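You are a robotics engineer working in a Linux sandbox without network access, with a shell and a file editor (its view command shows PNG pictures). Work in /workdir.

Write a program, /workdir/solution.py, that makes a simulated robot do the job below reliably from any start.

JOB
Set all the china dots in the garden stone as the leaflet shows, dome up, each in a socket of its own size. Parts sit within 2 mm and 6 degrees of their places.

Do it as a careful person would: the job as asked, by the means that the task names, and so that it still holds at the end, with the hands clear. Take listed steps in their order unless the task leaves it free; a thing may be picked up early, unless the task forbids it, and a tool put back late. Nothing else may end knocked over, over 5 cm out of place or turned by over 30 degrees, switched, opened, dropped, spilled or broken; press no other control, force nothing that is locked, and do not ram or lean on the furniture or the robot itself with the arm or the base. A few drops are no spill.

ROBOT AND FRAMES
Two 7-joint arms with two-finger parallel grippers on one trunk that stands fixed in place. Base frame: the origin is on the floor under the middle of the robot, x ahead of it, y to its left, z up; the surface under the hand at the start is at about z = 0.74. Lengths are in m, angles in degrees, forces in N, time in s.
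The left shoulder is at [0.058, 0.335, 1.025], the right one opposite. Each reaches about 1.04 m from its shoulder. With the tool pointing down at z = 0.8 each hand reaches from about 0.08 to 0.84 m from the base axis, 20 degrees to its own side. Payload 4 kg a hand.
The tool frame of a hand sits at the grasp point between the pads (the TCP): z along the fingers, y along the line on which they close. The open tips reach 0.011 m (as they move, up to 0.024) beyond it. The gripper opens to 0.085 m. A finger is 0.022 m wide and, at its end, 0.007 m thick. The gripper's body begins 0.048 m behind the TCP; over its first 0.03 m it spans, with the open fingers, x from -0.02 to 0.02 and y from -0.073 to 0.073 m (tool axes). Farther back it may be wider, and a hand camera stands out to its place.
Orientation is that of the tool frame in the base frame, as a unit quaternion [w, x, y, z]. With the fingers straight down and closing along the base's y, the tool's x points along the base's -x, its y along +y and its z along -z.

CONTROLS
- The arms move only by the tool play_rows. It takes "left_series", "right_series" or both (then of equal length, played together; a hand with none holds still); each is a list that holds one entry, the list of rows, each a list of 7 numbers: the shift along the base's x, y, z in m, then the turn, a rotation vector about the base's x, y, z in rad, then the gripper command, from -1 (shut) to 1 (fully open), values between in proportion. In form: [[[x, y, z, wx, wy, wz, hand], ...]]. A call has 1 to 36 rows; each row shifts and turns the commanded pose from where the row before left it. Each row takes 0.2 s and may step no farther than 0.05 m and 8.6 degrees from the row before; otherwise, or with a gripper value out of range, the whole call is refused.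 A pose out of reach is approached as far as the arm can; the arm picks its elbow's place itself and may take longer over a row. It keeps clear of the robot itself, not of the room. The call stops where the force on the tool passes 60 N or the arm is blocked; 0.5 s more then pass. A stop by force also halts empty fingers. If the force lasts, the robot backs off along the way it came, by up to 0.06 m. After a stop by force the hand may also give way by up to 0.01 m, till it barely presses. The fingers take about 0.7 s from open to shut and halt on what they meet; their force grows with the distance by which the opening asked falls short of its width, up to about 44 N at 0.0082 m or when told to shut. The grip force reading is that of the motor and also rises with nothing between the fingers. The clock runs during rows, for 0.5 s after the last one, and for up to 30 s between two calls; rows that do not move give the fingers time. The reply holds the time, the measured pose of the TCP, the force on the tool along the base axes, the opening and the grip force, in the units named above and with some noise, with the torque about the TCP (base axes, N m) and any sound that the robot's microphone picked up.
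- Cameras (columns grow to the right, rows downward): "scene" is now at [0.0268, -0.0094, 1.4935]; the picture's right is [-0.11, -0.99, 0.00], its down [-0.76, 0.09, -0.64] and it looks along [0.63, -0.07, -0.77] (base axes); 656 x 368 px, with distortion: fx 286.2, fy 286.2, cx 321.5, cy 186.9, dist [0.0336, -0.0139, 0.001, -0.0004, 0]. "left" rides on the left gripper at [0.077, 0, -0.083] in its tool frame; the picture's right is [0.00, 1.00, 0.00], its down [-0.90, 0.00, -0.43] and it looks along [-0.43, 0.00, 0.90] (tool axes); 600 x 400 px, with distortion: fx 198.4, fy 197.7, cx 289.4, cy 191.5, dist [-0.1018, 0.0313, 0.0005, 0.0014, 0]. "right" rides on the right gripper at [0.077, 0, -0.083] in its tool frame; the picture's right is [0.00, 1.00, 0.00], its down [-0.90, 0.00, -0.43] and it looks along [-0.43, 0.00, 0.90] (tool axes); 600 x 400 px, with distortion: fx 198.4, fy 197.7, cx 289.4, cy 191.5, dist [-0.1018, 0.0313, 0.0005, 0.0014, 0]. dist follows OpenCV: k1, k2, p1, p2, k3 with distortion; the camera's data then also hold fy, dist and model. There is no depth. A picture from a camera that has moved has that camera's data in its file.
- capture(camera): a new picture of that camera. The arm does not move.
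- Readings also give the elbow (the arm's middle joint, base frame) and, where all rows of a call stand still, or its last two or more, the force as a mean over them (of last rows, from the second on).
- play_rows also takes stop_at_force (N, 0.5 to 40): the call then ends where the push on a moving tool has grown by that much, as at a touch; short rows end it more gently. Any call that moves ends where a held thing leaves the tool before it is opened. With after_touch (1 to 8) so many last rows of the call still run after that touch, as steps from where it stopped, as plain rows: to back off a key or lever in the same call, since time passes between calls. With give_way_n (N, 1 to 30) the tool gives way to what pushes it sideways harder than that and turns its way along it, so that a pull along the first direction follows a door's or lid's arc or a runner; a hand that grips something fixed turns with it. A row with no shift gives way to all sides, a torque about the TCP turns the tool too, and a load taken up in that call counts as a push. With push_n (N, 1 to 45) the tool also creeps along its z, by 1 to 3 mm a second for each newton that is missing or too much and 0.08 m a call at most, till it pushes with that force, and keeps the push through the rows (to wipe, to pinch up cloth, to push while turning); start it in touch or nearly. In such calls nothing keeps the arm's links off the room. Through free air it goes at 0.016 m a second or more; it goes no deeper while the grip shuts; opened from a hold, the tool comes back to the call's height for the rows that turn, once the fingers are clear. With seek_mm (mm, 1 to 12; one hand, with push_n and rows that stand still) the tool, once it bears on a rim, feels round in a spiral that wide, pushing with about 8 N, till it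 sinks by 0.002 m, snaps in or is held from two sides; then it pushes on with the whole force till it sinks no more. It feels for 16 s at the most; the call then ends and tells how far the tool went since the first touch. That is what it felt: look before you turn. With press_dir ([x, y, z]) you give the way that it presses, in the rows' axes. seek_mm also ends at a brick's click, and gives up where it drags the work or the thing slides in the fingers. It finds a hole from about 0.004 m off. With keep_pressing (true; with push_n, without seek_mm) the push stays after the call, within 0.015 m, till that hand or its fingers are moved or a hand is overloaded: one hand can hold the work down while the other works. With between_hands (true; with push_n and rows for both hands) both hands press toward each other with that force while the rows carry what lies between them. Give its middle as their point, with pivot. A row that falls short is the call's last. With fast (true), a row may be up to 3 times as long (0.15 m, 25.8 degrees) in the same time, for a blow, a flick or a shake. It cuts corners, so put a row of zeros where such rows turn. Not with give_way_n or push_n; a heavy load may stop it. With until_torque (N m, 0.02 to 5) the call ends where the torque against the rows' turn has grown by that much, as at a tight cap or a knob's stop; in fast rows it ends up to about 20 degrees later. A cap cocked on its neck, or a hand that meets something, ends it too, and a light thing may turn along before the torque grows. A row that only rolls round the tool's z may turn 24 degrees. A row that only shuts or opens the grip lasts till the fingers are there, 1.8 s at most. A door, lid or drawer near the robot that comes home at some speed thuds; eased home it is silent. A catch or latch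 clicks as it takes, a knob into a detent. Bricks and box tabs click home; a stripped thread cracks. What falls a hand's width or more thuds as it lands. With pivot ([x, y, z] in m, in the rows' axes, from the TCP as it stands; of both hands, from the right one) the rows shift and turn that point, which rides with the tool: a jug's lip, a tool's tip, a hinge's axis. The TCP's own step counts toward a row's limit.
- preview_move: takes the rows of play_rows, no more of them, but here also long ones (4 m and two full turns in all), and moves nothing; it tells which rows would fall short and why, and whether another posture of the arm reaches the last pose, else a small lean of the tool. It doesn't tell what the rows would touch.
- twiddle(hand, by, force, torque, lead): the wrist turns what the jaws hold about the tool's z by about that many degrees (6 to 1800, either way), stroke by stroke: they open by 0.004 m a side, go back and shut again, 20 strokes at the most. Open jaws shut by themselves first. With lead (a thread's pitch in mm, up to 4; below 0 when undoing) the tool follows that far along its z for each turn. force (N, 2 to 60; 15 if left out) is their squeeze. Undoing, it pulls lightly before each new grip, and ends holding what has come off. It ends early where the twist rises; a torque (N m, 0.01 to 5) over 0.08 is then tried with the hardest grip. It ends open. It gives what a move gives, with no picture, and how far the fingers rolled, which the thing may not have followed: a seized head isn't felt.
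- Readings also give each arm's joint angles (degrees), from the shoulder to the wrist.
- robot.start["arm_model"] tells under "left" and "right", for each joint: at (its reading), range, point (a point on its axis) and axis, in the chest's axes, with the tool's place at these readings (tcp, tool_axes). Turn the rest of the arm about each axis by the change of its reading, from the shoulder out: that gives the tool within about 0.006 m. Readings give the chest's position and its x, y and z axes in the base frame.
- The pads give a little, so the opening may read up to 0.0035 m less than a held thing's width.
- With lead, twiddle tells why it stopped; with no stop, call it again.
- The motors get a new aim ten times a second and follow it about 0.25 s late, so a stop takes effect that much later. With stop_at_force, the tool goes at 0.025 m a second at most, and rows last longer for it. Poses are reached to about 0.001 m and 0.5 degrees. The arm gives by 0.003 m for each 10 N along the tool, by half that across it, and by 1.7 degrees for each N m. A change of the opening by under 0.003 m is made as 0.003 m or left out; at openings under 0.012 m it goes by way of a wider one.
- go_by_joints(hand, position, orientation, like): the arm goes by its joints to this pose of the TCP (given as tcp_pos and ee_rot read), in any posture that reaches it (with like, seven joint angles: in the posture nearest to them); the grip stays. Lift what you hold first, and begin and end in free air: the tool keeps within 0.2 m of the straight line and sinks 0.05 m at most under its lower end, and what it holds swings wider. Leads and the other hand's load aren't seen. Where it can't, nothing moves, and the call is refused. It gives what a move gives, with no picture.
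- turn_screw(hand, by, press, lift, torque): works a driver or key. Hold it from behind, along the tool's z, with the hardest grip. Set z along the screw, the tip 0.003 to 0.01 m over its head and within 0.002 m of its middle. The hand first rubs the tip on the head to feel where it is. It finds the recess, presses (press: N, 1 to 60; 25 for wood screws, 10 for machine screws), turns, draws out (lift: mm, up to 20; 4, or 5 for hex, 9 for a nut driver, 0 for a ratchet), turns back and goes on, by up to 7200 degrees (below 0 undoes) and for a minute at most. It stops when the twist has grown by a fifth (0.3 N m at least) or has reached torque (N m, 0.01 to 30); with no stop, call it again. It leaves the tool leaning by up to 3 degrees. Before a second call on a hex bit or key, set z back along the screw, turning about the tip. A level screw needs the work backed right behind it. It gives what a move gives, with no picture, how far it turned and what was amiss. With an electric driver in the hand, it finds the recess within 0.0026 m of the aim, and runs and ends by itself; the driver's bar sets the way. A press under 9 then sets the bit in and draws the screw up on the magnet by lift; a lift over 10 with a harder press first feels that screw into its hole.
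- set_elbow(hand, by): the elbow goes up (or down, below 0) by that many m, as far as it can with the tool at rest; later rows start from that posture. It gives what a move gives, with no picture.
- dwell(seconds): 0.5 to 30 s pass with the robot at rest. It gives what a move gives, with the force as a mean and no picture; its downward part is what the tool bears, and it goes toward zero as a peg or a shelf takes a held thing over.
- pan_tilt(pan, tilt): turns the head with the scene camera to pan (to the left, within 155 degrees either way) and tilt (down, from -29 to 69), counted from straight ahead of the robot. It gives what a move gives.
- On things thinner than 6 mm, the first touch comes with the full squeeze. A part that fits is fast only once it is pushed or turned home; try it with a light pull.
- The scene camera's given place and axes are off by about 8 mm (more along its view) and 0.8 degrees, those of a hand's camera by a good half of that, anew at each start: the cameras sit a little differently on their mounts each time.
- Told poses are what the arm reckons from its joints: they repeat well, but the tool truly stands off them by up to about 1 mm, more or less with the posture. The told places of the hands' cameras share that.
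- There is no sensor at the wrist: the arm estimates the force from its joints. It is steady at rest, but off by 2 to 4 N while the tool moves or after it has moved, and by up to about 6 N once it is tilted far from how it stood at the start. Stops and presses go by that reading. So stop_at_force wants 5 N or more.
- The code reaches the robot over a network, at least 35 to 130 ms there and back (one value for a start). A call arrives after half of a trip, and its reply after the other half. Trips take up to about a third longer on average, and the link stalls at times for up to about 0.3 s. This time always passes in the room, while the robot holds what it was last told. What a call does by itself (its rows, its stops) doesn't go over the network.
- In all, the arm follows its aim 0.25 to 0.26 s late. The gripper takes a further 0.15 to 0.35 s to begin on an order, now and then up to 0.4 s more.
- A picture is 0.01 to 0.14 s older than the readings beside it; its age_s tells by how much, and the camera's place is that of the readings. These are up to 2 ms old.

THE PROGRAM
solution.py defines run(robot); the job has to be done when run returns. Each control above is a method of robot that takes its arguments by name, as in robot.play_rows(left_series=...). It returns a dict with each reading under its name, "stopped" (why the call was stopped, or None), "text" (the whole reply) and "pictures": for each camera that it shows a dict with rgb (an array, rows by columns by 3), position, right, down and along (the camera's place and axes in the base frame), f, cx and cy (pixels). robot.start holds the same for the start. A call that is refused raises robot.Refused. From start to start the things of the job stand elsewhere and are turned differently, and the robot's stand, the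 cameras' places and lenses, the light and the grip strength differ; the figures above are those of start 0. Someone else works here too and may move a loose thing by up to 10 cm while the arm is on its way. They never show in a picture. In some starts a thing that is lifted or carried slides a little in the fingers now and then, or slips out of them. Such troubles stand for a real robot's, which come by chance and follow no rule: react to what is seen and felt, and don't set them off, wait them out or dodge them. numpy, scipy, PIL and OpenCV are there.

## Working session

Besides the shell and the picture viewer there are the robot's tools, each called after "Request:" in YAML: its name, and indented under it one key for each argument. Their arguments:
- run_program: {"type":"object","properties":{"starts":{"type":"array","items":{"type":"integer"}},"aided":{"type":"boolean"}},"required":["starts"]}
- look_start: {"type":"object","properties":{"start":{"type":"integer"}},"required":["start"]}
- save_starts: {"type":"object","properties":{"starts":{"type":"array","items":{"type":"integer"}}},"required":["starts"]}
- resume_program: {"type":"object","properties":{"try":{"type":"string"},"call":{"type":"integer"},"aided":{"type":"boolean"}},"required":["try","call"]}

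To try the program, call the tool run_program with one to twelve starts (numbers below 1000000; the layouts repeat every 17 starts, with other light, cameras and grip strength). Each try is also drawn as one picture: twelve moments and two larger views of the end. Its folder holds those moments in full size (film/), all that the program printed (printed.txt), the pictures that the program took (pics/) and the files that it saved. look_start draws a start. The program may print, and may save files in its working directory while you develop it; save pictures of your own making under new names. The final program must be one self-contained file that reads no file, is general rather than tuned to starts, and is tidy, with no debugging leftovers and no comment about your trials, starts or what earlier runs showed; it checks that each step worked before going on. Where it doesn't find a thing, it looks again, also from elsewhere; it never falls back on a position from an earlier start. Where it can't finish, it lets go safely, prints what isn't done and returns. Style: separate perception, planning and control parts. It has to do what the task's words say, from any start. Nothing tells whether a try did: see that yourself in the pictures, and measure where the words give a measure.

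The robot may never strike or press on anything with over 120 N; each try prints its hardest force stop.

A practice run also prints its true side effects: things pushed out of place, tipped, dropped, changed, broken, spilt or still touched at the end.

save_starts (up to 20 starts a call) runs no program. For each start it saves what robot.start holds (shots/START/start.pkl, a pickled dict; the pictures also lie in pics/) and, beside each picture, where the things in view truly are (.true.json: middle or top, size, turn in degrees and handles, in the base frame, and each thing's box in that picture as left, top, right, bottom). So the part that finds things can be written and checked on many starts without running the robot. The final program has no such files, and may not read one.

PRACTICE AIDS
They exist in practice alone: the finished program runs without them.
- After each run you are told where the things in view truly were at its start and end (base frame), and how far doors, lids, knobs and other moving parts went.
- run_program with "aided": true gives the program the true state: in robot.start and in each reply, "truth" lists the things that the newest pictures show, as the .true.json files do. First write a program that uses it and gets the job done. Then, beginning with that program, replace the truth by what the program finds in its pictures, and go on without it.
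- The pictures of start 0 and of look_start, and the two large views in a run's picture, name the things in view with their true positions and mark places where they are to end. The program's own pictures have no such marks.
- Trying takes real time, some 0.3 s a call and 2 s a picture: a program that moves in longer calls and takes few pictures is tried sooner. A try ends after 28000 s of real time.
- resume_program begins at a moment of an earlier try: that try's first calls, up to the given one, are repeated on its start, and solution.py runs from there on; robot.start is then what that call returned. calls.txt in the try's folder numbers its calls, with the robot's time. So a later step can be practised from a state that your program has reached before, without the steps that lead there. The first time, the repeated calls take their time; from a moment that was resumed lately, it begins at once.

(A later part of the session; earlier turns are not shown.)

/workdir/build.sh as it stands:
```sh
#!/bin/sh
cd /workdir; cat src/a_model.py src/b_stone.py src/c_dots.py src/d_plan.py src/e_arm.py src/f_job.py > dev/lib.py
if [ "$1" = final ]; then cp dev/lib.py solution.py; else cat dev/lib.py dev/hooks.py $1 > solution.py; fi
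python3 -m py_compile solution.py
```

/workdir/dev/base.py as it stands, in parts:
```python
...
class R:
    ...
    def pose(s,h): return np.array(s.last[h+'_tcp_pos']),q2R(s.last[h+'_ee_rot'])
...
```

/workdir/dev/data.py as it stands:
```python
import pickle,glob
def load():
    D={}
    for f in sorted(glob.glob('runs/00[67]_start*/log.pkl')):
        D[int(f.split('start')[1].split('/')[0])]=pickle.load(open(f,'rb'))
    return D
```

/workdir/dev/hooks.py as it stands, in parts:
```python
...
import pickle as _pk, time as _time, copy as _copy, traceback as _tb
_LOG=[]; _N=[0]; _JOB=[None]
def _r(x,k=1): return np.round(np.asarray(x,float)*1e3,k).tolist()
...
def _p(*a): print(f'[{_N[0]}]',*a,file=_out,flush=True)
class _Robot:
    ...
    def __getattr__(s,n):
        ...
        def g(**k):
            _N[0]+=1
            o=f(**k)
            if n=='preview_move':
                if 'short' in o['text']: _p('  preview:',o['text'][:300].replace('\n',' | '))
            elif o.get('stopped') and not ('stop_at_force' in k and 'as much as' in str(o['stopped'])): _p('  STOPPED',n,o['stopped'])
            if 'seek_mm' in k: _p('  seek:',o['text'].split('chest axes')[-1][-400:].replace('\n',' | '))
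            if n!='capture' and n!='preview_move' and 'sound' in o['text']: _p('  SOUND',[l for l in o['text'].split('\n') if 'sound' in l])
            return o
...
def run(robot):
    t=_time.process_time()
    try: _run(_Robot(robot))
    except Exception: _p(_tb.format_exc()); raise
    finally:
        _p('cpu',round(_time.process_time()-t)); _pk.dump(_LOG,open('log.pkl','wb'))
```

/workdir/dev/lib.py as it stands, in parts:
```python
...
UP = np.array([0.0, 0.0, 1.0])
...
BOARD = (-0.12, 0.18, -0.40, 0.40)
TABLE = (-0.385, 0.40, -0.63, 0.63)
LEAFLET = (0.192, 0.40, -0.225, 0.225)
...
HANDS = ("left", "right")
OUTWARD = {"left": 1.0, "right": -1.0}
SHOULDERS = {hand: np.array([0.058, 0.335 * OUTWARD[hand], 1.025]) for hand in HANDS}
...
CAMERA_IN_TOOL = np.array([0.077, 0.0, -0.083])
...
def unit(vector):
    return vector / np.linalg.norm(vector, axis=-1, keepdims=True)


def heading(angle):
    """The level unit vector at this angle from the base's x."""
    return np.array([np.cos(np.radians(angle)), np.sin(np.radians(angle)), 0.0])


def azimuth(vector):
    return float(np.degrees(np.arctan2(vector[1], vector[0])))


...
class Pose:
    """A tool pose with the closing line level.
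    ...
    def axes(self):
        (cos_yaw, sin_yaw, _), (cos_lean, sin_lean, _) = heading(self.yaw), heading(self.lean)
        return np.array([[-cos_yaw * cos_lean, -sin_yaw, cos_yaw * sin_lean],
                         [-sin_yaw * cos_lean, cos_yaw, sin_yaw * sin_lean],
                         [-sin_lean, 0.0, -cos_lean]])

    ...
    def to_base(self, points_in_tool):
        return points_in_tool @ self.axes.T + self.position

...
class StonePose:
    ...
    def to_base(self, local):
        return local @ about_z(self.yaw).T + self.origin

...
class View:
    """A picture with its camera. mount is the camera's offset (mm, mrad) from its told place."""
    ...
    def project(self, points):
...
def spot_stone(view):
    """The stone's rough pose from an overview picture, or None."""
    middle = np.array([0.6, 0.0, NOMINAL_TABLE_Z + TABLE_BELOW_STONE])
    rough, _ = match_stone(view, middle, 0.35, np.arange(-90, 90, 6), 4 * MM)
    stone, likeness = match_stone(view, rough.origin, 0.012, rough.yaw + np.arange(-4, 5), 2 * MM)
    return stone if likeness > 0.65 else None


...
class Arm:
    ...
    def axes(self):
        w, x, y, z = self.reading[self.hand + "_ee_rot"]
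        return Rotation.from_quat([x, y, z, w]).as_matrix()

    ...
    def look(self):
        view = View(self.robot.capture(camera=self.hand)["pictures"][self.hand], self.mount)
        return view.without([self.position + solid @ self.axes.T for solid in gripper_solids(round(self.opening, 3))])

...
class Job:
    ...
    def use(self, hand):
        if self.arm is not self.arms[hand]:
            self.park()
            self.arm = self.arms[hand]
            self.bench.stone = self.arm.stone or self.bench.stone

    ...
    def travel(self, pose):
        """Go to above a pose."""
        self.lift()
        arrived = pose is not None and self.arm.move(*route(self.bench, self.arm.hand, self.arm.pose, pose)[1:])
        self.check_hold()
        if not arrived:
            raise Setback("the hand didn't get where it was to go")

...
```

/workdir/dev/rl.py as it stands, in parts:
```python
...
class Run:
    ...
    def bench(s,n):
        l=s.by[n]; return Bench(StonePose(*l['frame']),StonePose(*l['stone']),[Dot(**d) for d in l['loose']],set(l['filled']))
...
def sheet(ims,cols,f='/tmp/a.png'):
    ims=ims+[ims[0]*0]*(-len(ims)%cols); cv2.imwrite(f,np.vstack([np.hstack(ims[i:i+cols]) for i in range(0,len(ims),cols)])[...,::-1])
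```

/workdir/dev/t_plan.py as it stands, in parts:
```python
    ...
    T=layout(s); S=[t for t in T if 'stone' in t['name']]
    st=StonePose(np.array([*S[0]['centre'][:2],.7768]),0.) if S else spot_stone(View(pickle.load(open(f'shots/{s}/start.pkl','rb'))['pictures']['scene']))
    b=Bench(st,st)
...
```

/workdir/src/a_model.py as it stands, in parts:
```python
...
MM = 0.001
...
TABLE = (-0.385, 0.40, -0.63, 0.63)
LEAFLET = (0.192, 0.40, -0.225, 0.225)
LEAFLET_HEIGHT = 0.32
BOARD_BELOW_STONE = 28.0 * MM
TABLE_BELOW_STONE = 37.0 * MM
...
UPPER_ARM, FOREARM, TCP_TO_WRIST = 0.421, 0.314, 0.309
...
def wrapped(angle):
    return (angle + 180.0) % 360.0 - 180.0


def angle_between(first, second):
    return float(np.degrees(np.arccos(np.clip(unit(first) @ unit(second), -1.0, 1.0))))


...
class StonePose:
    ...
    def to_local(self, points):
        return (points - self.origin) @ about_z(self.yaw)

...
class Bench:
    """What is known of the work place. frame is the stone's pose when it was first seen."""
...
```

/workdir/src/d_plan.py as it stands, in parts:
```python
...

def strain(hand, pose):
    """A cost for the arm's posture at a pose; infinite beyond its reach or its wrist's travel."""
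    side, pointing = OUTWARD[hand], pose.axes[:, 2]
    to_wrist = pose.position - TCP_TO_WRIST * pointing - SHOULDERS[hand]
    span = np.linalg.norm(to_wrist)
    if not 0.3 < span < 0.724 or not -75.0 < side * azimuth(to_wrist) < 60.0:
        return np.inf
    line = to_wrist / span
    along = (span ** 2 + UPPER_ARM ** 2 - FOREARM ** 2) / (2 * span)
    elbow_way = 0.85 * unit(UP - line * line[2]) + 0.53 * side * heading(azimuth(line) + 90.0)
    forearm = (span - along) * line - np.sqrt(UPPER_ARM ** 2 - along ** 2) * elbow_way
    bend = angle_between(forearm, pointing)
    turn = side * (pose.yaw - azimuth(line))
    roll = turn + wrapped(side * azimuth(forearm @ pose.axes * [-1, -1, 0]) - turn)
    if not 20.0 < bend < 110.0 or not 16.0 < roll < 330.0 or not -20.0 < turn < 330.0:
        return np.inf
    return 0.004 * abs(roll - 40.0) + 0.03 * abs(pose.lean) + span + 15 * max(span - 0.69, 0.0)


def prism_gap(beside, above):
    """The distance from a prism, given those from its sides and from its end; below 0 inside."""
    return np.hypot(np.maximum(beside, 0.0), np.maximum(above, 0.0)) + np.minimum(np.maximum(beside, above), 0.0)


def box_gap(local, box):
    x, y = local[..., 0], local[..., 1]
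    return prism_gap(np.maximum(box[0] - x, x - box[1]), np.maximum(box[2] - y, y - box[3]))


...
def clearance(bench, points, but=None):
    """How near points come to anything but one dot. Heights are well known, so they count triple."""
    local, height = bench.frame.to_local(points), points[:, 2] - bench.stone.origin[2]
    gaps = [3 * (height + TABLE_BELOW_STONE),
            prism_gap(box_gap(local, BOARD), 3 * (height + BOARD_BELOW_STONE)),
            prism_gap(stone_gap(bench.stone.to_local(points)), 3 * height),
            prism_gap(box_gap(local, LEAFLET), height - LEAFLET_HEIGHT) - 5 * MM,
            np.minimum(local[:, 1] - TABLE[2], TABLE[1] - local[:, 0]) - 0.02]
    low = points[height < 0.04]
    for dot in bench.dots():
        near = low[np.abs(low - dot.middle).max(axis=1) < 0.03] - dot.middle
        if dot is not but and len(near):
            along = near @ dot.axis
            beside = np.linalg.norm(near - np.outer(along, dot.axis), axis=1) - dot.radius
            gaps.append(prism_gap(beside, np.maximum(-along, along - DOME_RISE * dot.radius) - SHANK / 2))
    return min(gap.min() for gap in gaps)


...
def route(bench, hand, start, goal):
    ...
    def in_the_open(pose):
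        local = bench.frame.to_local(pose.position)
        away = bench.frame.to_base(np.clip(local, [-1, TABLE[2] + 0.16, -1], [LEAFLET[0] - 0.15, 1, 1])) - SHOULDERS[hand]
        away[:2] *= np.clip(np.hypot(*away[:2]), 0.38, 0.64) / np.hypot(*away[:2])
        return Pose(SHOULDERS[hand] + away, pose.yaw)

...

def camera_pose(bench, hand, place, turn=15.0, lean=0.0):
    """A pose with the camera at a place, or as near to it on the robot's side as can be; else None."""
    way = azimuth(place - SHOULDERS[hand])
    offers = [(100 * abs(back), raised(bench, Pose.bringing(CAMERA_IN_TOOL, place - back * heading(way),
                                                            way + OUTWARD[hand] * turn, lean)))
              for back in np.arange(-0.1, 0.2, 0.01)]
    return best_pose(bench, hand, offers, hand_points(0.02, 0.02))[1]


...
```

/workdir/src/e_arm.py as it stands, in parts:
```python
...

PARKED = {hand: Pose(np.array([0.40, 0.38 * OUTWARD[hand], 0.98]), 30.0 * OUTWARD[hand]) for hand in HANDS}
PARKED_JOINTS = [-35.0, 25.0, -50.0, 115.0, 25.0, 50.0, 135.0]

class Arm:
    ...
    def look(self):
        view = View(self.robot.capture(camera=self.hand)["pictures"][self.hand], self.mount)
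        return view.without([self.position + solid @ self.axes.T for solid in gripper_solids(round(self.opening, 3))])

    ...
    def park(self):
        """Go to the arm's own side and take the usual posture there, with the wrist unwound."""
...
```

View /tmp/a.png

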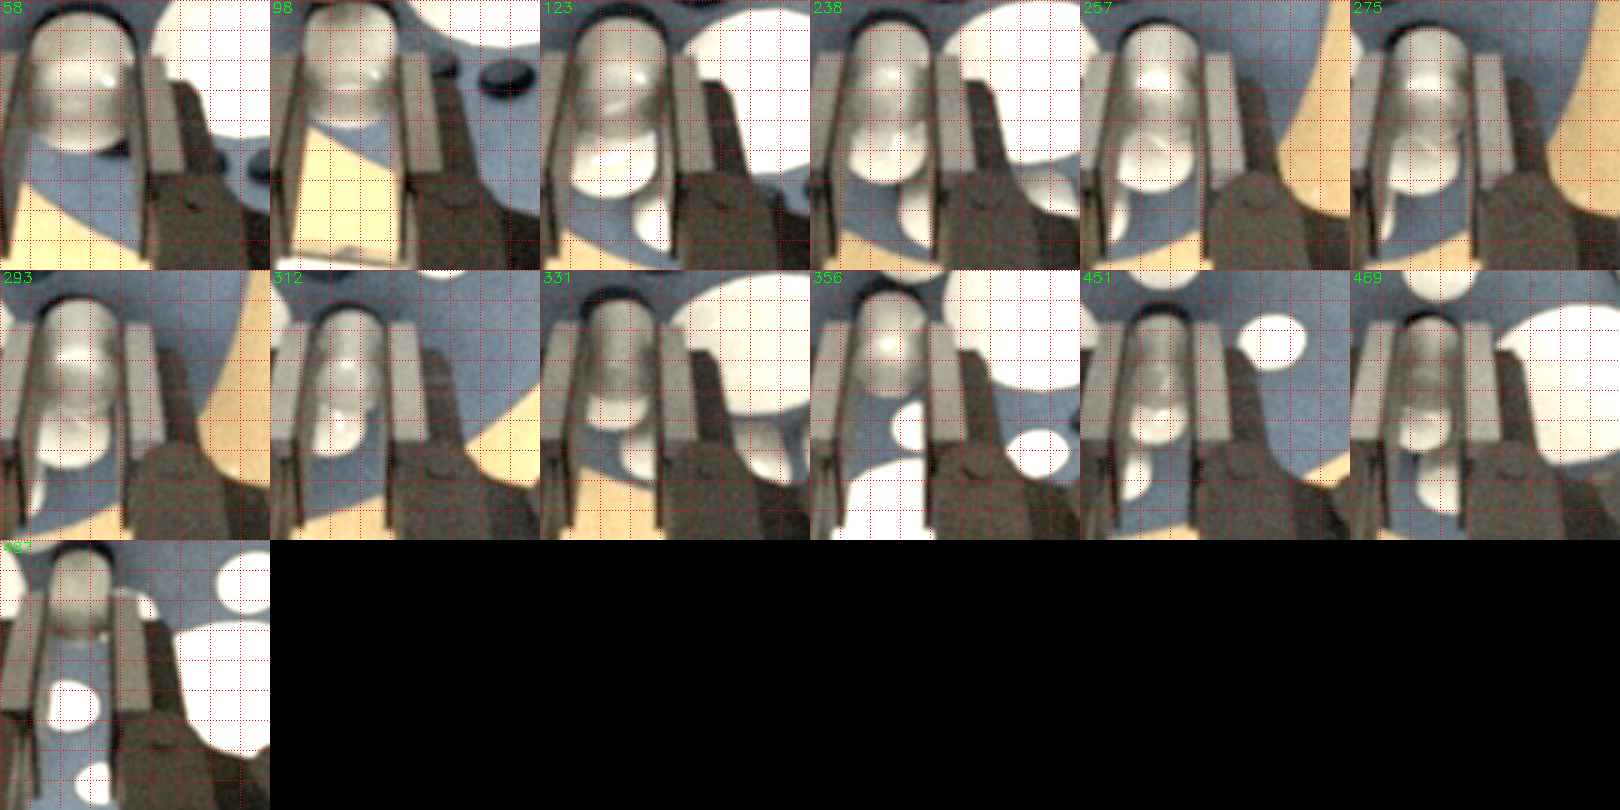

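```bash
cd /workdir && cat > /tmp/q.py <<'E'
import sys; sys.path.insert(0,'dev')
from rl import *
R=Run('008')
print(R.L[0]['cam'].keys())
for h in HANDS:
    rows=[l for l in R.L if l['hand']==h]
    for tag in ('calibrate_hand','survey','inspect','set_in_socket'):
      for held in (0,1):
        E=[];A=[]
        for l in rows:
            if l['tag']!=tag or bool(l['held'])!=held: continue
            c=l['cam']; E.append((np.array(c['position'])-l['tcp']-l['axes']@CAMERA_IN_TOOL)*1e3)
            A.append(Rotation.from_matrix(l['axes'].T@np.column_stack([c[k] for k in('right','down','along')])).as_rotvec()*1e3)
        if E: print(h,tag,held,len(E),np.round(np.mean(E,0),2),np.round(np.std(E,0),2),np.round(np.mean(A,0),1),np.round(np.std(A,0),1))
for l in R.L:
    if l['hand']=='right' and l['tag'] in('inspect',) and l['n']<330: print(np.round(l['tcp'],2),round(l['pose'][1]),np.round((np.array(l['cam']['position'])-l['tcp']-l['axes']@CAMERA_IN_TOOL)*1e3,1), np.round((l['tcp']-l['pose'][0])*1e3,1))
from data import load
for s,d in load().items():
    for h in HANDS:
        X=[];Y=[]
        for l in d['log']:
            if l['hand']==h: X.append(np.hstack([l['axes'],np.eye(3)])); Y.append(np.array(l['pic']['position'])-l['tcp'])
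        X=np.vstack(X);Y=np.concatenate(Y); x=np.linalg.lstsq(X,Y,rcond=None)[0]; print(s,h,np.round(x*1e3,1),np.round(np.std((X@x-Y).reshape(-1,3),0)*1e3,2))
E
python3 /tmp/q.py; cat runs/008_start2/pics/050_right.json 2>/dev/null | head -c 900; ls runs/008_start2/pics | sed -n 30,34p
```

```text
dict_keys(['position', 'right', 'down', 'along', 'f', 'cx', 'cy', 'fy', 'dist', 'model', 'age_s'])
left calibrate_hand 0 6 [-0.4  -0.21 -0.42] [0.19 0.16 0.21] [-349.  -349.  1541.8] [0.7 1.1 0.9]
left survey 0 8 [-0.27 -0.3  -0.55] [0.17 0.17 0.18] [-348.8 -349.2 1541.3] [0.5 1.1 0.9]
left inspect 0 18 [-0.27 -0.24 -0.38] [0.2  0.31 0.23] [-348.7 -349.  1542.1] [1.4 0.9 1.2]
left set_in_socket 0 9 [-0.34 -0.28 -0.54] [0.2  0.21 0.18] [-348.8 -348.9 1541.8] [0.8 0.8 0.5]
left set_in_socket 1 9 [-0.3  -0.23 -0.48] [0.13 0.19 0.26] [-348.5 -349.2 1541.7] [0.8 0.7 0.6]
right calibrate_hand 0 6 [ 1.34 -0.11  0.03] [0.25 0.17 0.12] [-349.5 -348.4 1542.1] [0.6 1.2 0.8]
right survey 0 8 [ 1.26 -0.17  0.12] [0.15 0.25 0.21] [-348.8 -349.4 1541.7] [1.  0.6 0.8]
right inspect 0 28 [ 1.26 -0.18  0.11] [0.26 0.27 0.24] [-349.1 -349.1 1542. ] [0.8 1.1 0.7]
right set_in_socket 0 9 [ 1.26 -0.16  0.12] [0.14 0.18 0.18] [-348.7 -348.9 1541.8] [0.9 0.7 0.7]
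right set_in_socket 1 13 [ 1.18 -0.21  0.12] [0.18 0.2  0.27] [-349.2 -349.1 1541.7] [1.2 0.9 0.8]
[ 0.71 -0.51  0.84] -69 [ 0.8 -0.2 -0.1] [-1.2 -0.2  0.8]
[ 0.69 -0.44  0.84] -29 [ 1.3 -0.2  0.1] [-1.  -0.1  0.4]
[ 0.68 -0.34  0.84] -130 [ 0.8 -0.5  0.3] [-0.8 -0.5  0.2]
[ 0.73 -0.28  0.84] 5 [ 0.8 -0.8  0. ] [-0.2  0.3  1. ]
[ 0.41 -0.21  0.84] -36 [ 1.4 -0.4  0.1] [-0.8  0.1  0.4]
[ 0.41 -0.22  0.84] -36 [ 1.4 -0.1  0.2] [ 0.9 -0.7  0.8]
[ 0.39 -0.21  0.84] -76 [ 1.2 -0.5 -0.4] [ 0.6 -0.4  0.2]
[ 0.38 -0.19  0.84] 24 [ 1.4 -0.1  0.1] [ 0.5  0.7 -0.1]
[ 0.48 -0.23  0.84] 14 [ 1.4 -0.2  0. ] [ 0.2 -0.2 -0.3]
[ 0.41 -0.25  0.84] 14 [ 1.6  0.  -0.2] [-0.4 -1.   0.1]
[ 0.69 -0.31  0.84] -66 [ 1.  -0.4  0.4] [-0.4  0.2 -0.9]
[ 0.66 -0.24  0.84] -11 [ 1.4 -0.5  0.4] [-0.2  0.6  0.1]
[ 0.68 -0.31  0.84] -24 [ 1.2 -0.6 -0.1] [-0.1  0.7 -0.6]
[ 0.61 -0.28  0.84] -4 [1.6 0.  0.3] [-0.7  0.4 -0.6]
[ 0.69 -0.31  0.84] -24 [ 1.2 -0.1  0. ] [ 0.6 -0.1 -0.7]
[ 0.61 -0.28  0.84] -4 [1.7 0.3 0.3] [-0.9 -0.2 -0. ]
[ 0.71 -0.44  0.84] -36 [ 1.2  0.1 -0.1] [-0.2  0.4  0.6]
[ 0.65 -0.39  0.84] -21 [1.4 0.2 0.2] [-0.8  0.4  0.4]
[ 0.65 -0.19  0.84] -183 [ 0.9 -0.1  0.4] [ 0.4 -1.  -0.8]
[ 0.72 -0.19  0.84] -3 [ 0.9 -0.1 -0.2] [1.6 0.6 0.7]
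0 left [ 76.9   0.1 -83.5   0.2  -0.6  -0.8] [0.22 0.25 0.22]
0 right [ 77.   -0.1 -82.8   0.3   0.8   0.3] [0.2  0.22 0.23]
1 left [ 76.9  -0.2 -82.4   0.4   0.4   0.3] [0.17 0.21 0.23]
1 right [ 76.8   0.1 -83.5  -0.8  -0.1  -0.4] [0.15 0.27 0.26]
4 left [ 77.   -0.1 -82.6   0.5   0.2   0.1] [0.19 0.2  0.21]
4 right [ 76.9  -0.1 -83.   -0.7   0.3   0.1] [0.21 0.22 0.2 ]
11 left [ 76.9   0.1 -83.1  -0.2  -0.3  -0.4] [0.14 0.12 0.15]
11 right [ 76.9  -0.  -82.6   0.7   0.    0.6] [0.14 0.18 0.16]
14 left [ 76.8   0.1 -83.2   0.1   0.4  -0.6] [0.18 0.2  0.28]
14 right [ 76.9  -0.1 -82.6  -0.9  -0.5   0.6] [0.14 0.12 0.2 ]
5 left [ 76.8  -0.1 -82.7  -0.3  -0.3  -0.2] [0.17 0.29 0.14]
5 right [ 76.8  -0.  -83.3   0.9   0.6  -0.1] [0.24 0.26 0.26]
9 left [ 76.9   0.1 -83.5  -0.1   0.3  -1. ] [0.22 0.19 0.15]
9 right [ 77.   -0.2 -83.2  -0.   -0.7  -0. ] [0.2  0.21 0.22]
{"position": [0.5445, -0.4209, 0.998], "right": [0.4177, 0.9085, 0.0017], "down": [0.8187, -0.3772, 0.433], "along": [0.394, -0.1795, -0.9014], "f": 198.4, "cx": 289.4, "cy": 191.5, "fy": 197.7, "dist": [-0.1018, 0.0313, 0.0005, 0.0014, 0], "model": "radial", "age_s": 0.034}033_right.png
036_right.json
036_right.png
038_right.json
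038_right.png
```

```bash
cd /workdir && cat > /tmp/q.py <<'E'
import sys; sys.path.insert(0,'dev')
from rl import *
ims=[]
def line(im,v,st,a,b,col,sc=1):
    p=v.project(st.to_base(np.linspace(a,b,40)))*sc
    for u in p: cv2.circle(im,tuple(np.round(u).astype(int).tolist()),0,col,-1)
for s in range(16,-1,-1):
    if s in (2,): continue
    v=View(pickle.load(open(f'shots/{s}/start.pkl','rb'))['pictures']['scene']); st=spot_stone(v); im=v.rgb.astype(np.uint8).copy()
    for box,z,col in((TABLE,-.037,(255,0,0)),(BOARD,-.028,(0,0,255)),(LEAFLET,-.037,(0,255,0))):
        c=[(box[0],box[2],z),(box[1],box[2],z),(box[1],box[3],z),(box[0],box[3],z)]
        for i in range(4): line(im,v,st,c[i],c[i-1],col)
    cv2.putText(im,f'{s} {st.origin[0]:.2f} {st.origin[1]:.2f} {st.yaw:.0f}',(5,20),0,.6,(255,0,0),2)
    ims.append(cv2.resize(im,None,fx=.72,fy=.72,interpolation=cv2.INTER_AREA))
sheet(ims,4)
E
python3 /tmp/q.py
```

```text
(no output)
```

View /tmp/a.png

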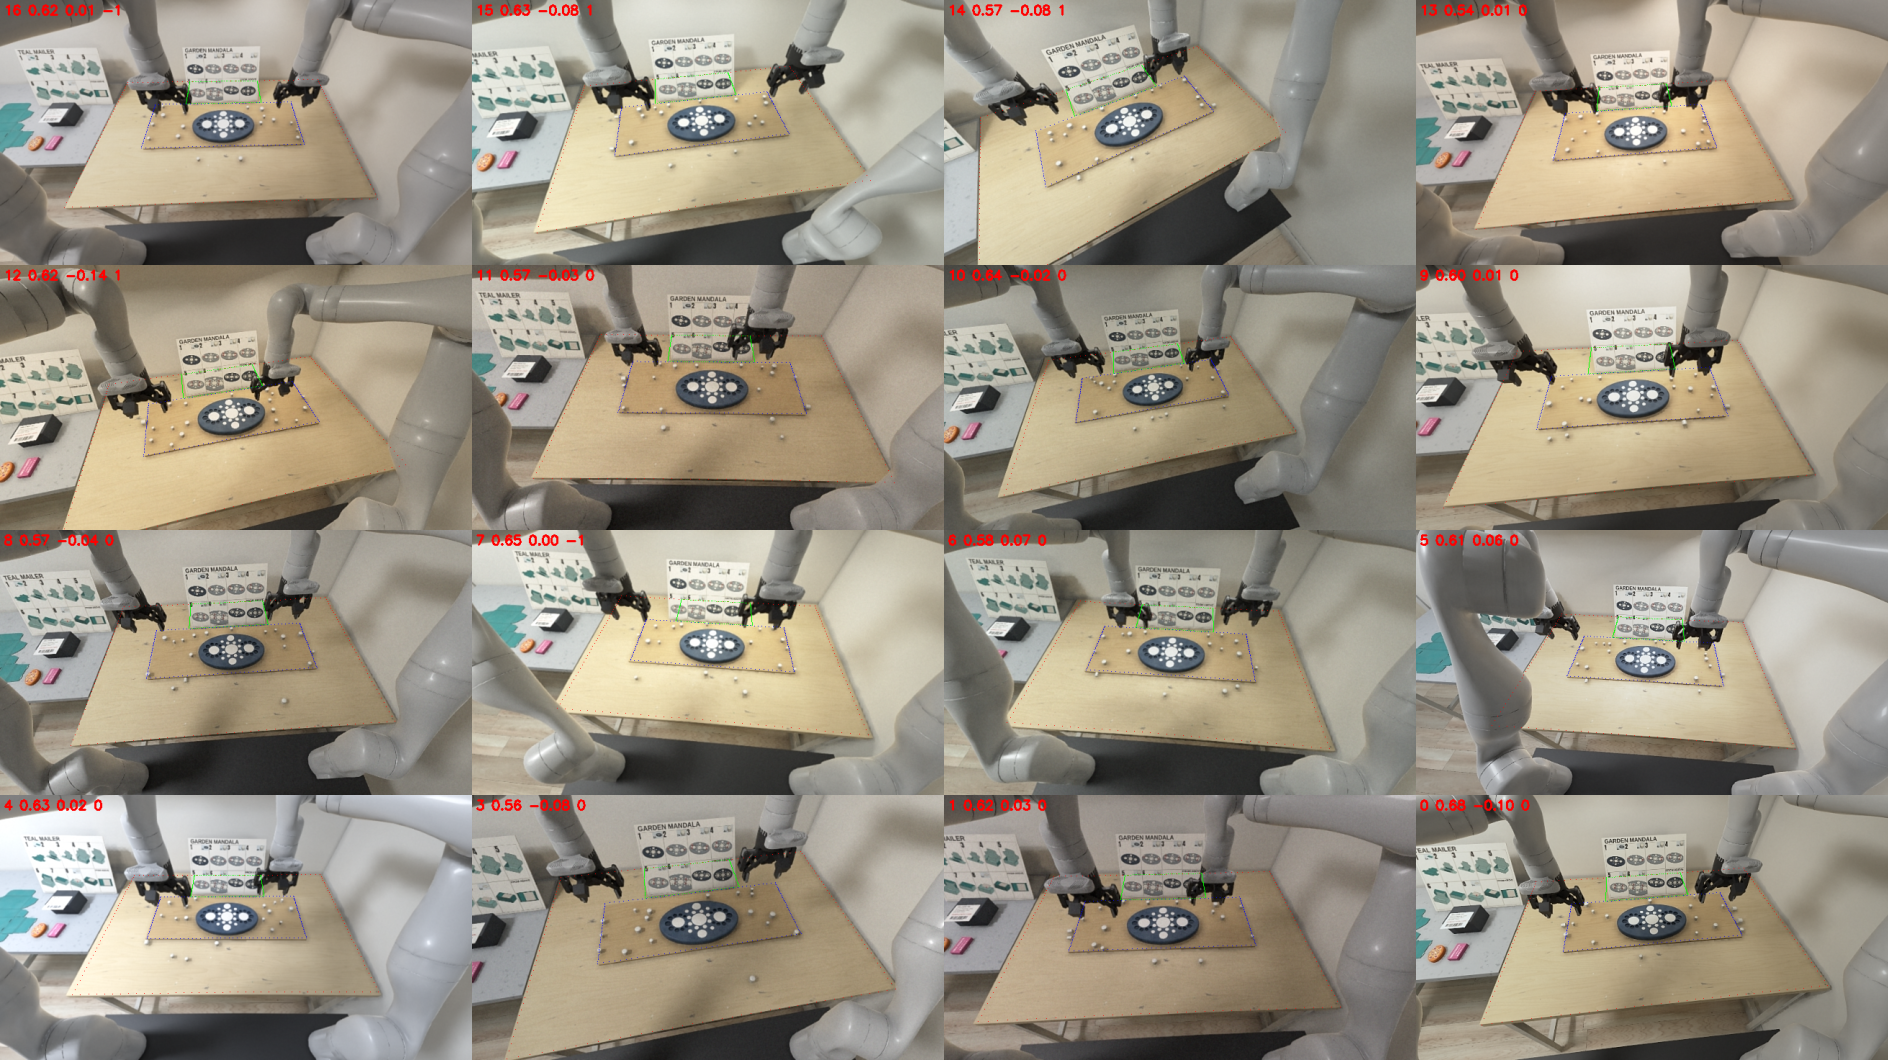

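```bash
cd /workdir && cat > /tmp/q.py <<'E'
import sys; sys.path.insert(0,'dev')
from rl import *
from data import load
ims=[]
def line(im,v,st,a,b,col,sc=1):
    p=v.project(st.to_base(np.linspace(a,b,50)))*sc
    for u in p: cv2.circle(im,tuple(np.round(u).astype(int).tolist()),0,col,-1)
for s,d in load().items():
  if s in (11,): continue
  for h,k in (('left',0),('right',1)):
    l=[l for l in d['log'] if l['tag']=='survey' and l['hand']==h][k]; m,o,y=d['cal'][h]; st=StonePose(o,y); v=View(l['pic'],m); im=v.rgb.astype(np.uint8).copy()
    box=BOARD; z=-.028; c=[(box[0],box[2],z),(box[1],box[2],z),(box[1],box[3],z),(box[0],box[3],z)]
    for i in range(4): line(im,v,st,c[i],c[i-1],(0,0,255))
    line(im,v,st,(.2,-.21,-.037),(.2,.21,-.037),(255,0,0))
    for yy in(-.21,.21): line(im,v,st,(.2,yy,-.037),(.2+.3*np.sin(.35),yy,-.037+.3*np.cos(.35)),(255,0,0))
    ims.append(im[40:,30:570])
sheet(ims[:9],3)
for s in range(17):
    st=pickle.load(open(f'shots/{s}/start.pkl','rb')); print(s,st['left_joint angles'],st['right_joint angles'],st['right_elbow'])
E
python3 /tmp/q.py
```

```text
0 [-23.8, 36.6, -69.1, 82.1, 33.9, 84.3, 135.4] [-33.6, 28.8, -68.8, 83.0, 26.7, 86.2, 145.5] [0.2189, -0.4469, 1.3958]
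1 [-1.5, 13.3, -29.7, 89.1, 6.7, 79.4, 151.2] [0.6, 32.0, -35.7, 77.2, 18.6, 76.7, 143.7] [0.28, -0.3339, 1.3842]
2 [-7.1, 25.3, -35.5, 79.7, 14.6, 79.6, 151.6] [-12.6, 15.9, -45.9, 86.7, 11.4, 82.2, 146.2] [0.166, -0.3611, 1.4311]
3 [-6.7, 26.6, -36.8, 79.9, 15.9, 78.7, 149.7] [-35.4, 34.4, -78.4, 83.2, 33.6, 89.1, 138.8] [0.2439, -0.4732, 1.376]
4 [-8.4, 14.2, -38.9, 87.0, 8.9, 82.0, 149.0] [-3.0, 30.5, -40.4, 73.6, 19.4, 82.6, 144.3] [0.2701, -0.3483, 1.389]
5 [35.4, 28.9, 64.7, 86.2, -26.1, 81.4, -149.6] [8.4, 20.3, -30.2, 78.7, 10.1, 83.5, 141.9] [0.2021, -0.3149, 1.42]
6 [-7.2, 28.8, -38.8, 82.9, 18.2, 74.7, 147.1] [-10.6, 29.9, -47.6, 76.6, 21.8, 82.7, 144.2] [0.261, -0.3752, 1.3918]
7 [135.3, -44.7, 79.8, 88.6, 44.5, 98.1, 128.3] [4.8, 19.1, -32.8, 78.1, 10.2, 86.0, 143.2] [0.1939, -0.3251, 1.424]
8 [-32.1, 35.0, -73.8, 85.8, 33.6, 84.4, 137.8] [-20.8, 30.0, -57.7, 80.8, 25.2, 82.9, 143.6] [0.2489, -0.411, 1.3921]
9 [-36.6, 25.0, -65.0, 86.3, 22.7, 83.1, 151.0] [-6.6, 18.5, -44.8, 80.3, 12.9, 86.4, 142.3] [0.187, -0.352, 1.425]
10 [-6.5, 27.1, -38.2, 77.7, 16.5, 80.7, 148.8] [-25.9, 30.0, -59.5, 87.9, 26.5, 77.1, 143.9] [0.2411, -0.4268, 1.3921]
11 [-14.6, 30.1, -47.3, 86.4, 22.6, 73.4, 144.7] [5.1, 17.9, -30.6, 79.1, 9.0, 85.4, 144.8] [0.1861, -0.3249, 1.426]
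12 [-2.8, 19.6, -41.5, 82.1, 12.9, 83.3, 141.4] [-31.3, 33.6, -68.9, 89.1, 31.7, 79.3, 139.5] [0.2498, -0.456, 1.378]
13 [-0.2, 14.1, -30.6, 83.4, 7.2, 84.3, 149.7] [-4.9, 18.9, -42.6, 83.2, 12.8, 82.7, 142.2] [0.191, -0.3481, 1.424]
14 [-2.8, 30.6, -39.6, 74.6, 19.2, 81.4, 144.3] [-33.6, 33.5, -74.2, 84.7, 32.2, 85.8, 139.7] [0.244, -0.4639, 1.379]
15 [-2.3, 20.1, -42.4, 80.4, 13.6, 84.4, 140.5] [120.3, -34.5, 81.7, 90.8, 34.3, 94.0, 142.4] [0.187, -0.5258, 1.375]
16 [-0.4, 14.8, -31.6, 84.0, 7.7, 83.4, 148.7] [-31.2, 33.6, -72.1, 84.4, 31.9, 84.9, 139.3] [0.2501, -0.4559, 1.3791]
```

View /tmp/a.png

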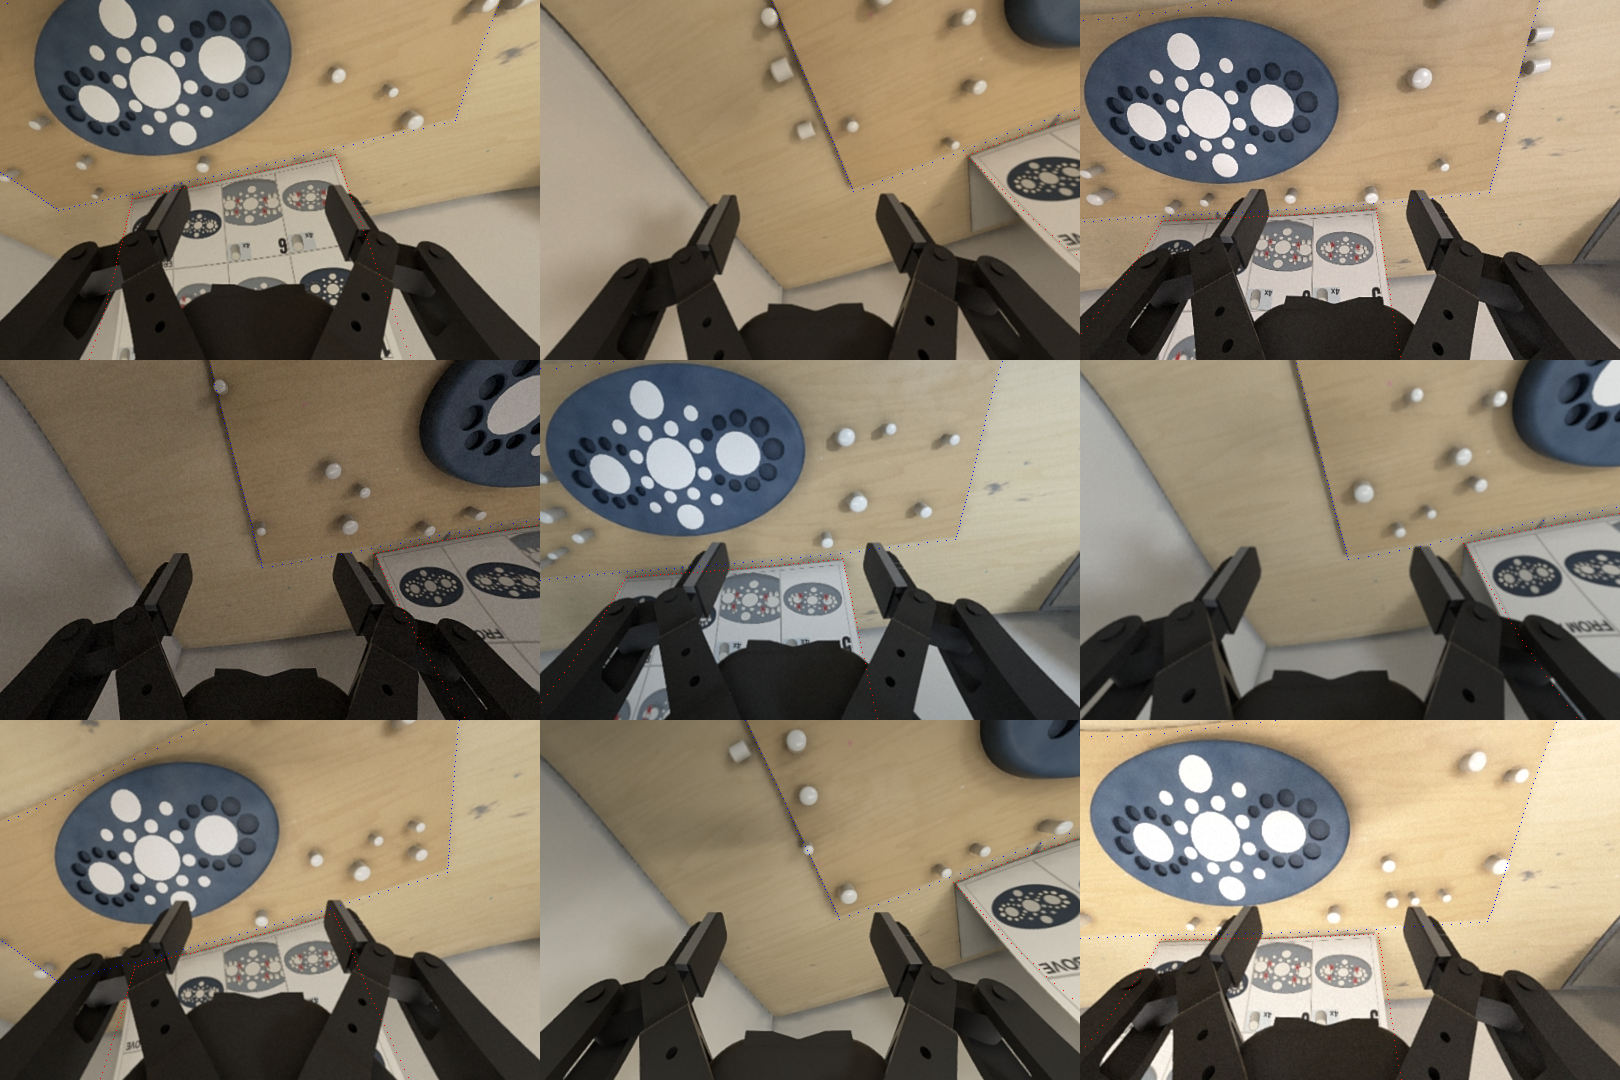

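```bash
cd /workdir && cat > dev/fk.py <<'E'
import sys,pickle; sys.path.insert(0,'/workdir/dev')
from lib import *
from scipy.optimize import least_squares
ST=pickle.load(open('/workdir/shots/0/start.pkl','rb'))
def fk(h,J):
    m=ST['arm_model'][h]; P=np.array(m['point']+[m['tcp']]); A=np.array(m['axis']); T=np.array(m['tool_axes']).T
    for i in range(7):
        R=Rotation.from_rotvec(unit(A[i])*np.radians(J[i]-m['at'][i])).as_matrix()
        P[i+1:]=(P[i+1:]-P[i])@R.T+P[i]; A[i+1:]=A[i+1:]@R.T; T=R@T
    return P+[0,0,1.0248],T
def swivel(h,e,w):
    line=unit(w-SHOULDERS[h]); up=unit(UP-line*line[2]); o=OUTWARD[h]*heading(azimuth(line)+90); d=e-SHOULDERS[h]
    return np.degrees(np.arctan2(d@o,d@up))
def ik(h,pose,J3,J0=(-10,20,-12,110,5,50,150)):
    def f(J):
        P,T=fk(h,J); return np.r_[(P[-1]-pose.position)*1e3,Rotation.from_matrix(T@pose.axes.T).as_rotvec()*100,J[2]-J3]
    return least_squares(f,np.array(J0,float)).x
if __name__=='__main__':
    P,T=fk('right',[-50.5, 61.3, -51.4, 113.2, -6.3, 45.5, 118.6]); print(np.round(P,3),swivel('right',P[3],P[5]))
    for h in HANDS:
        for pos in ([.42,.36,1.0],[.40,.36,1.04],[.36,.36,1.08]):
            p=Pose(np.array(pos)*[1,OUTWARD[h],1],45*OUTWARD[h]); J=ik(h,p,-15); P,T=fk(h,J); print(h,pos,np.round(J),np.round(P[3],2),round(swivel(h,P[3],P[5])))
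    from data import load
    for s in (0,4):
        print([ (l['tag'][0],round(l['J'][2]),round(swivel(l['hand'],*fk(l['hand'],l['J'])[0][[3,5]]))) for l in load()[s]['log'] if l['hand']=='right'])
E
python3 dev/fk.py
```

```text
[[ 0.06  -0.33   0.896]
 [ 0.056 -0.333  1.025]
 [ 0.168 -0.48   1.126]
 [ 0.287 -0.618  1.231]
 [ 0.395 -0.507  1.091]
 [ 0.449 -0.453  1.018]
 [ 0.414 -0.322  0.919]
 [ 0.384 -0.212  0.835]] 44.092772081954955
left [0.42, 0.36, 1.0] [-18.  11. -15. 104.   3.  66. 137.] [0.13 0.36 1.44] 4
left [0.4, 0.36, 1.04] [-19.   6. -15. 101.   2.  73. 138.] [0.1  0.35 1.44] 2
left [0.36, 0.36, 1.08] [-21.  -1. -15. 101.  -0.  80. 141.] [0.05 0.33 1.45] 0
right [0.42, 0.36, 1.0] [-18.  11. -15. 104.   3.  66. 137.] [ 0.13 -0.36  1.44] 4
right [0.4, 0.36, 1.04] [-19.   6. -15. 101.   2.  73. 138.] [ 0.1  -0.35  1.44] 2
right [0.36, 0.36, 1.08] [-21.  -1. -15. 101.  -0.  80. 141.] [ 0.05 -0.33  1.45] 0
[('c', -50, 48), ('c', -49, 47), ('c', -45, 31), ('c', -38, 34), ('c', -21, 18), ('c', -45, 45), ('s', -48, 44), ('s', -43, 41), ('s', -50, 33), ('s', -58, 39), ('A', -43, 42), ('B', -45, 39), ('A', -42, 43), ('B', -44, 43), ('A', -47, 42), ('B', -47, 39), ('A', -46, 41), ('B', -45, 37), ('A', -45, 44), ('B', -48, 42)]
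[('c', -36, 35), ('c', -35, 34), ('c', -32, 22), ('c', -26, 24), ('c', -8, 7), ('c', -35, 35), ('s', -36, 32), ('s', -34, 28), ('s', -40, 20), ('s', -48, 32), ('A', -34, 35), ('B', -34, 31), ('A', -35, 35), ('B', -35, 31), ('A', -34, 35), ('B', -34, 33), ('A', -32, 33), ('B', -32, 33), ('A', -36, 31), ('B', -36, 28)]
```

```bash
cd /workdir && python3 - <<'E'
p='src/a_model.py'; s=open(p).read()
s=s.replace('''LEAFLET = (0.192, 0.40, -0.225, 0.225)
LEAFLET_HEIGHT = 0.32
''','''LEAFLET = (0.194, 0.40, -0.22, 0.22)
LEAFLET_HEIGHT, LEAFLET_SLOPE = 0.32, 0.2
SIDE_WALL_Y = -0.65
''')
open(p,'w').write(s)
p='src/d_plan.py'; s=open(p).read()
old=s[s.index('def strain('):s.index('def prism_gap')]
s=s.replace(old,'''def strain(bench, hand, pose):
    """A cost for the arm's posture at a pose; infinite beyond its reach or the wrist's travel, or near the wall."""
    side, pointing = OUTWARD[hand], pose.axes[:, 2]
    to_wrist = pose.position - TCP_TO_WRIST * pointing - SHOULDERS[hand]
    span, way = np.linalg.norm(to_wrist), azimuth(to_wrist)
    turn = side * (pose.yaw - way)
    if not (0.3 < span < 0.724 and -75.0 < side * way < 60.0 and -20.0 < turn < 300.0):
        return np.inf
    line = to_wrist / span
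    along = (span ** 2 + UPPER_ARM ** 2 - FOREARM ** 2) / (2 * span)
    upward, outward, _ = heading(16.0 - 0.15 * turn) * np.sqrt(UPPER_ARM ** 2 - along ** 2)
    elbow = along * line + upward * unit(UP - line * line[2]) + outward * side * heading(way + 90.0)
    forearm = to_wrist - elbow
    roll = turn + wrapped(side * azimuth(forearm @ pose.axes * [-1, -1, 0]) - turn)
    from_wall = bench.frame.to_local(SHOULDERS[hand] + elbow)[1] - SIDE_WALL_Y
    if not (25.0 < angle_between(forearm, pointing) < 108.0 and 16.0 < roll < 320.0 and from_wall > 0.11):
        return np.inf
    return (0.004 * abs(roll - 40.0) + 0.03 * abs(pose.lean) + span + 15 * max(span - 0.69, 0.0)
            + 20 * max(0.15 - from_wall, 0.0))


''')
s=s.replace('strain(hand, pose)','strain(bench, hand, pose)')
s=s.replace('''            prism_gap(box_gap(local, LEAFLET), height - LEAFLET_HEIGHT) - 5 * MM,
            np.minimum(local[:, 1] - TABLE[2], TABLE[1] - local[:, 0]) - 0.02]''','''            prism_gap(box_gap(local - np.outer(height + TABLE_BELOW_STONE, [LEAFLET_SLOPE, 0, 0]), LEAFLET),
                      height - LEAFLET_HEIGHT),
            np.minimum(local[:, 1] - SIDE_WALL_Y, TABLE[1] - local[:, 0]) - 0.035]''')
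s=s.replace('[-1, TABLE[2] + 0.16, -1]','[-1, SIDE_WALL_Y + 0.2, -1]').replace('turn=15.0, lean=0.0','turn=20.0, lean=0.0')
open(p,'w').write(s)
p='src/e_arm.py'; s=open(p).read()
s=s.replace('''        view = View(self.robot.capture(camera=self.hand)["pictures"][self.hand], self.mount)
''','''        """A picture, its camera placed by the tool's reading so that both share one frame."""
        picture = self.robot.capture(camera=self.hand)["pictures"][self.hand]
        view = View({**picture, "position": self.position + self.axes @ CAMERA_IN_TOOL}, self.mount)
''')
s=s.replace('''np.array([0.40, 0.38 * OUTWARD[hand], 0.98]), 30.0 * OUTWARD[hand])''','''np.array([0.47, 0.35 * OUTWARD[hand], 0.98]), 30.0 * OUTWARD[hand])''').replace('[-35.0, 25.0, -50.0, 115.0, 25.0, 50.0, 135.0]','[-20.0, 21.0, -22.0, 97.0, 9.0, 63.0, 149.0]')
open(p,'w').write(s)
E
cat >> dev/hooks.py <<'E'
E
python3 - <<'E'
p='/workdir/dev/hooks.py'; s=open(p).read()
s=s.replace("            o=f(**k)\n","            t=_time.time(); o=f(**k); _T[n]=_T.get(n,0)+_time.time()-t\n").replace("_LOG=[];","_T={}; _LOG=[];").replace("_p('cpu',round(_time.process_time()-t))","_p('cpu',round(_time.process_time()-t),{k:round(v) for k,v in _T.items()})")
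open(p,'w').write(s)
E
cat > dev/x_park.py <<'E'

def _run(robot):
    job=Job(robot); st=spot_stone(View(robot.start['pictures']['scene'])); job.bench=Bench(st,st); _p(_time.time())
    def sw(a):
        h=a.hand; e=np.array(a.reading[h+'_elbow']); w=a.position-TCP_TO_WRIST*a.axes[:,2]
        line=unit(w-SHOULDERS[h]); up=unit(UP-line*line[2]); o=OUTWARD[h]*heading(azimuth(line)+90); d=e-SHOULDERS[h]
        return f"sw {np.degrees(np.arctan2(d@o,d@up)):.0f} turn {OUTWARD[h]*(a.pose.yaw-azimuth(line)):.0f} wall {st.to_local(e)[1]+.65:.3f} J {a.reading[h+'_joint angles']}"
    for a in job.arms.values():
        try: a.park(); _p(a.hand,'parked',a.reading['clock'],sw(a))
        except robot.Refused as e: _p(a.hand,'refused',e)
    job.use('right'); a=job.arm
    for loc,turn,lean in (((-.15,-.45,.1),20,0),((.1,-.45,.1),20,0),((-.25,-.3,.1),20,0),((0,0,.1),120,0),((0,0,.1),200,0),((0,0,.1),280,0),((-.15,-.45,.1),20,0),((0,-.28,.1),30,35),((0,-.28,.1),70,35),((-.15,-.2,.1),130,-55),((-.15,-.2,.1),250,-55),((-.15,-.45,.1),20,0)):
        c=st.to_base(np.array(loc)); p=Pose(c,azimuth(c-SHOULDERS['right'])-turn,lean); s=strain(job.bench,'right',p)
        if s<np.inf:
            try: job.travel(p)
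            except Setback: pass
        _p(loc,turn,lean,round(s,1),sw(a) if s<np.inf else '')
    _p(_time.time())
E
./build.sh dev/x_park.py
```

```text
(no output)
```

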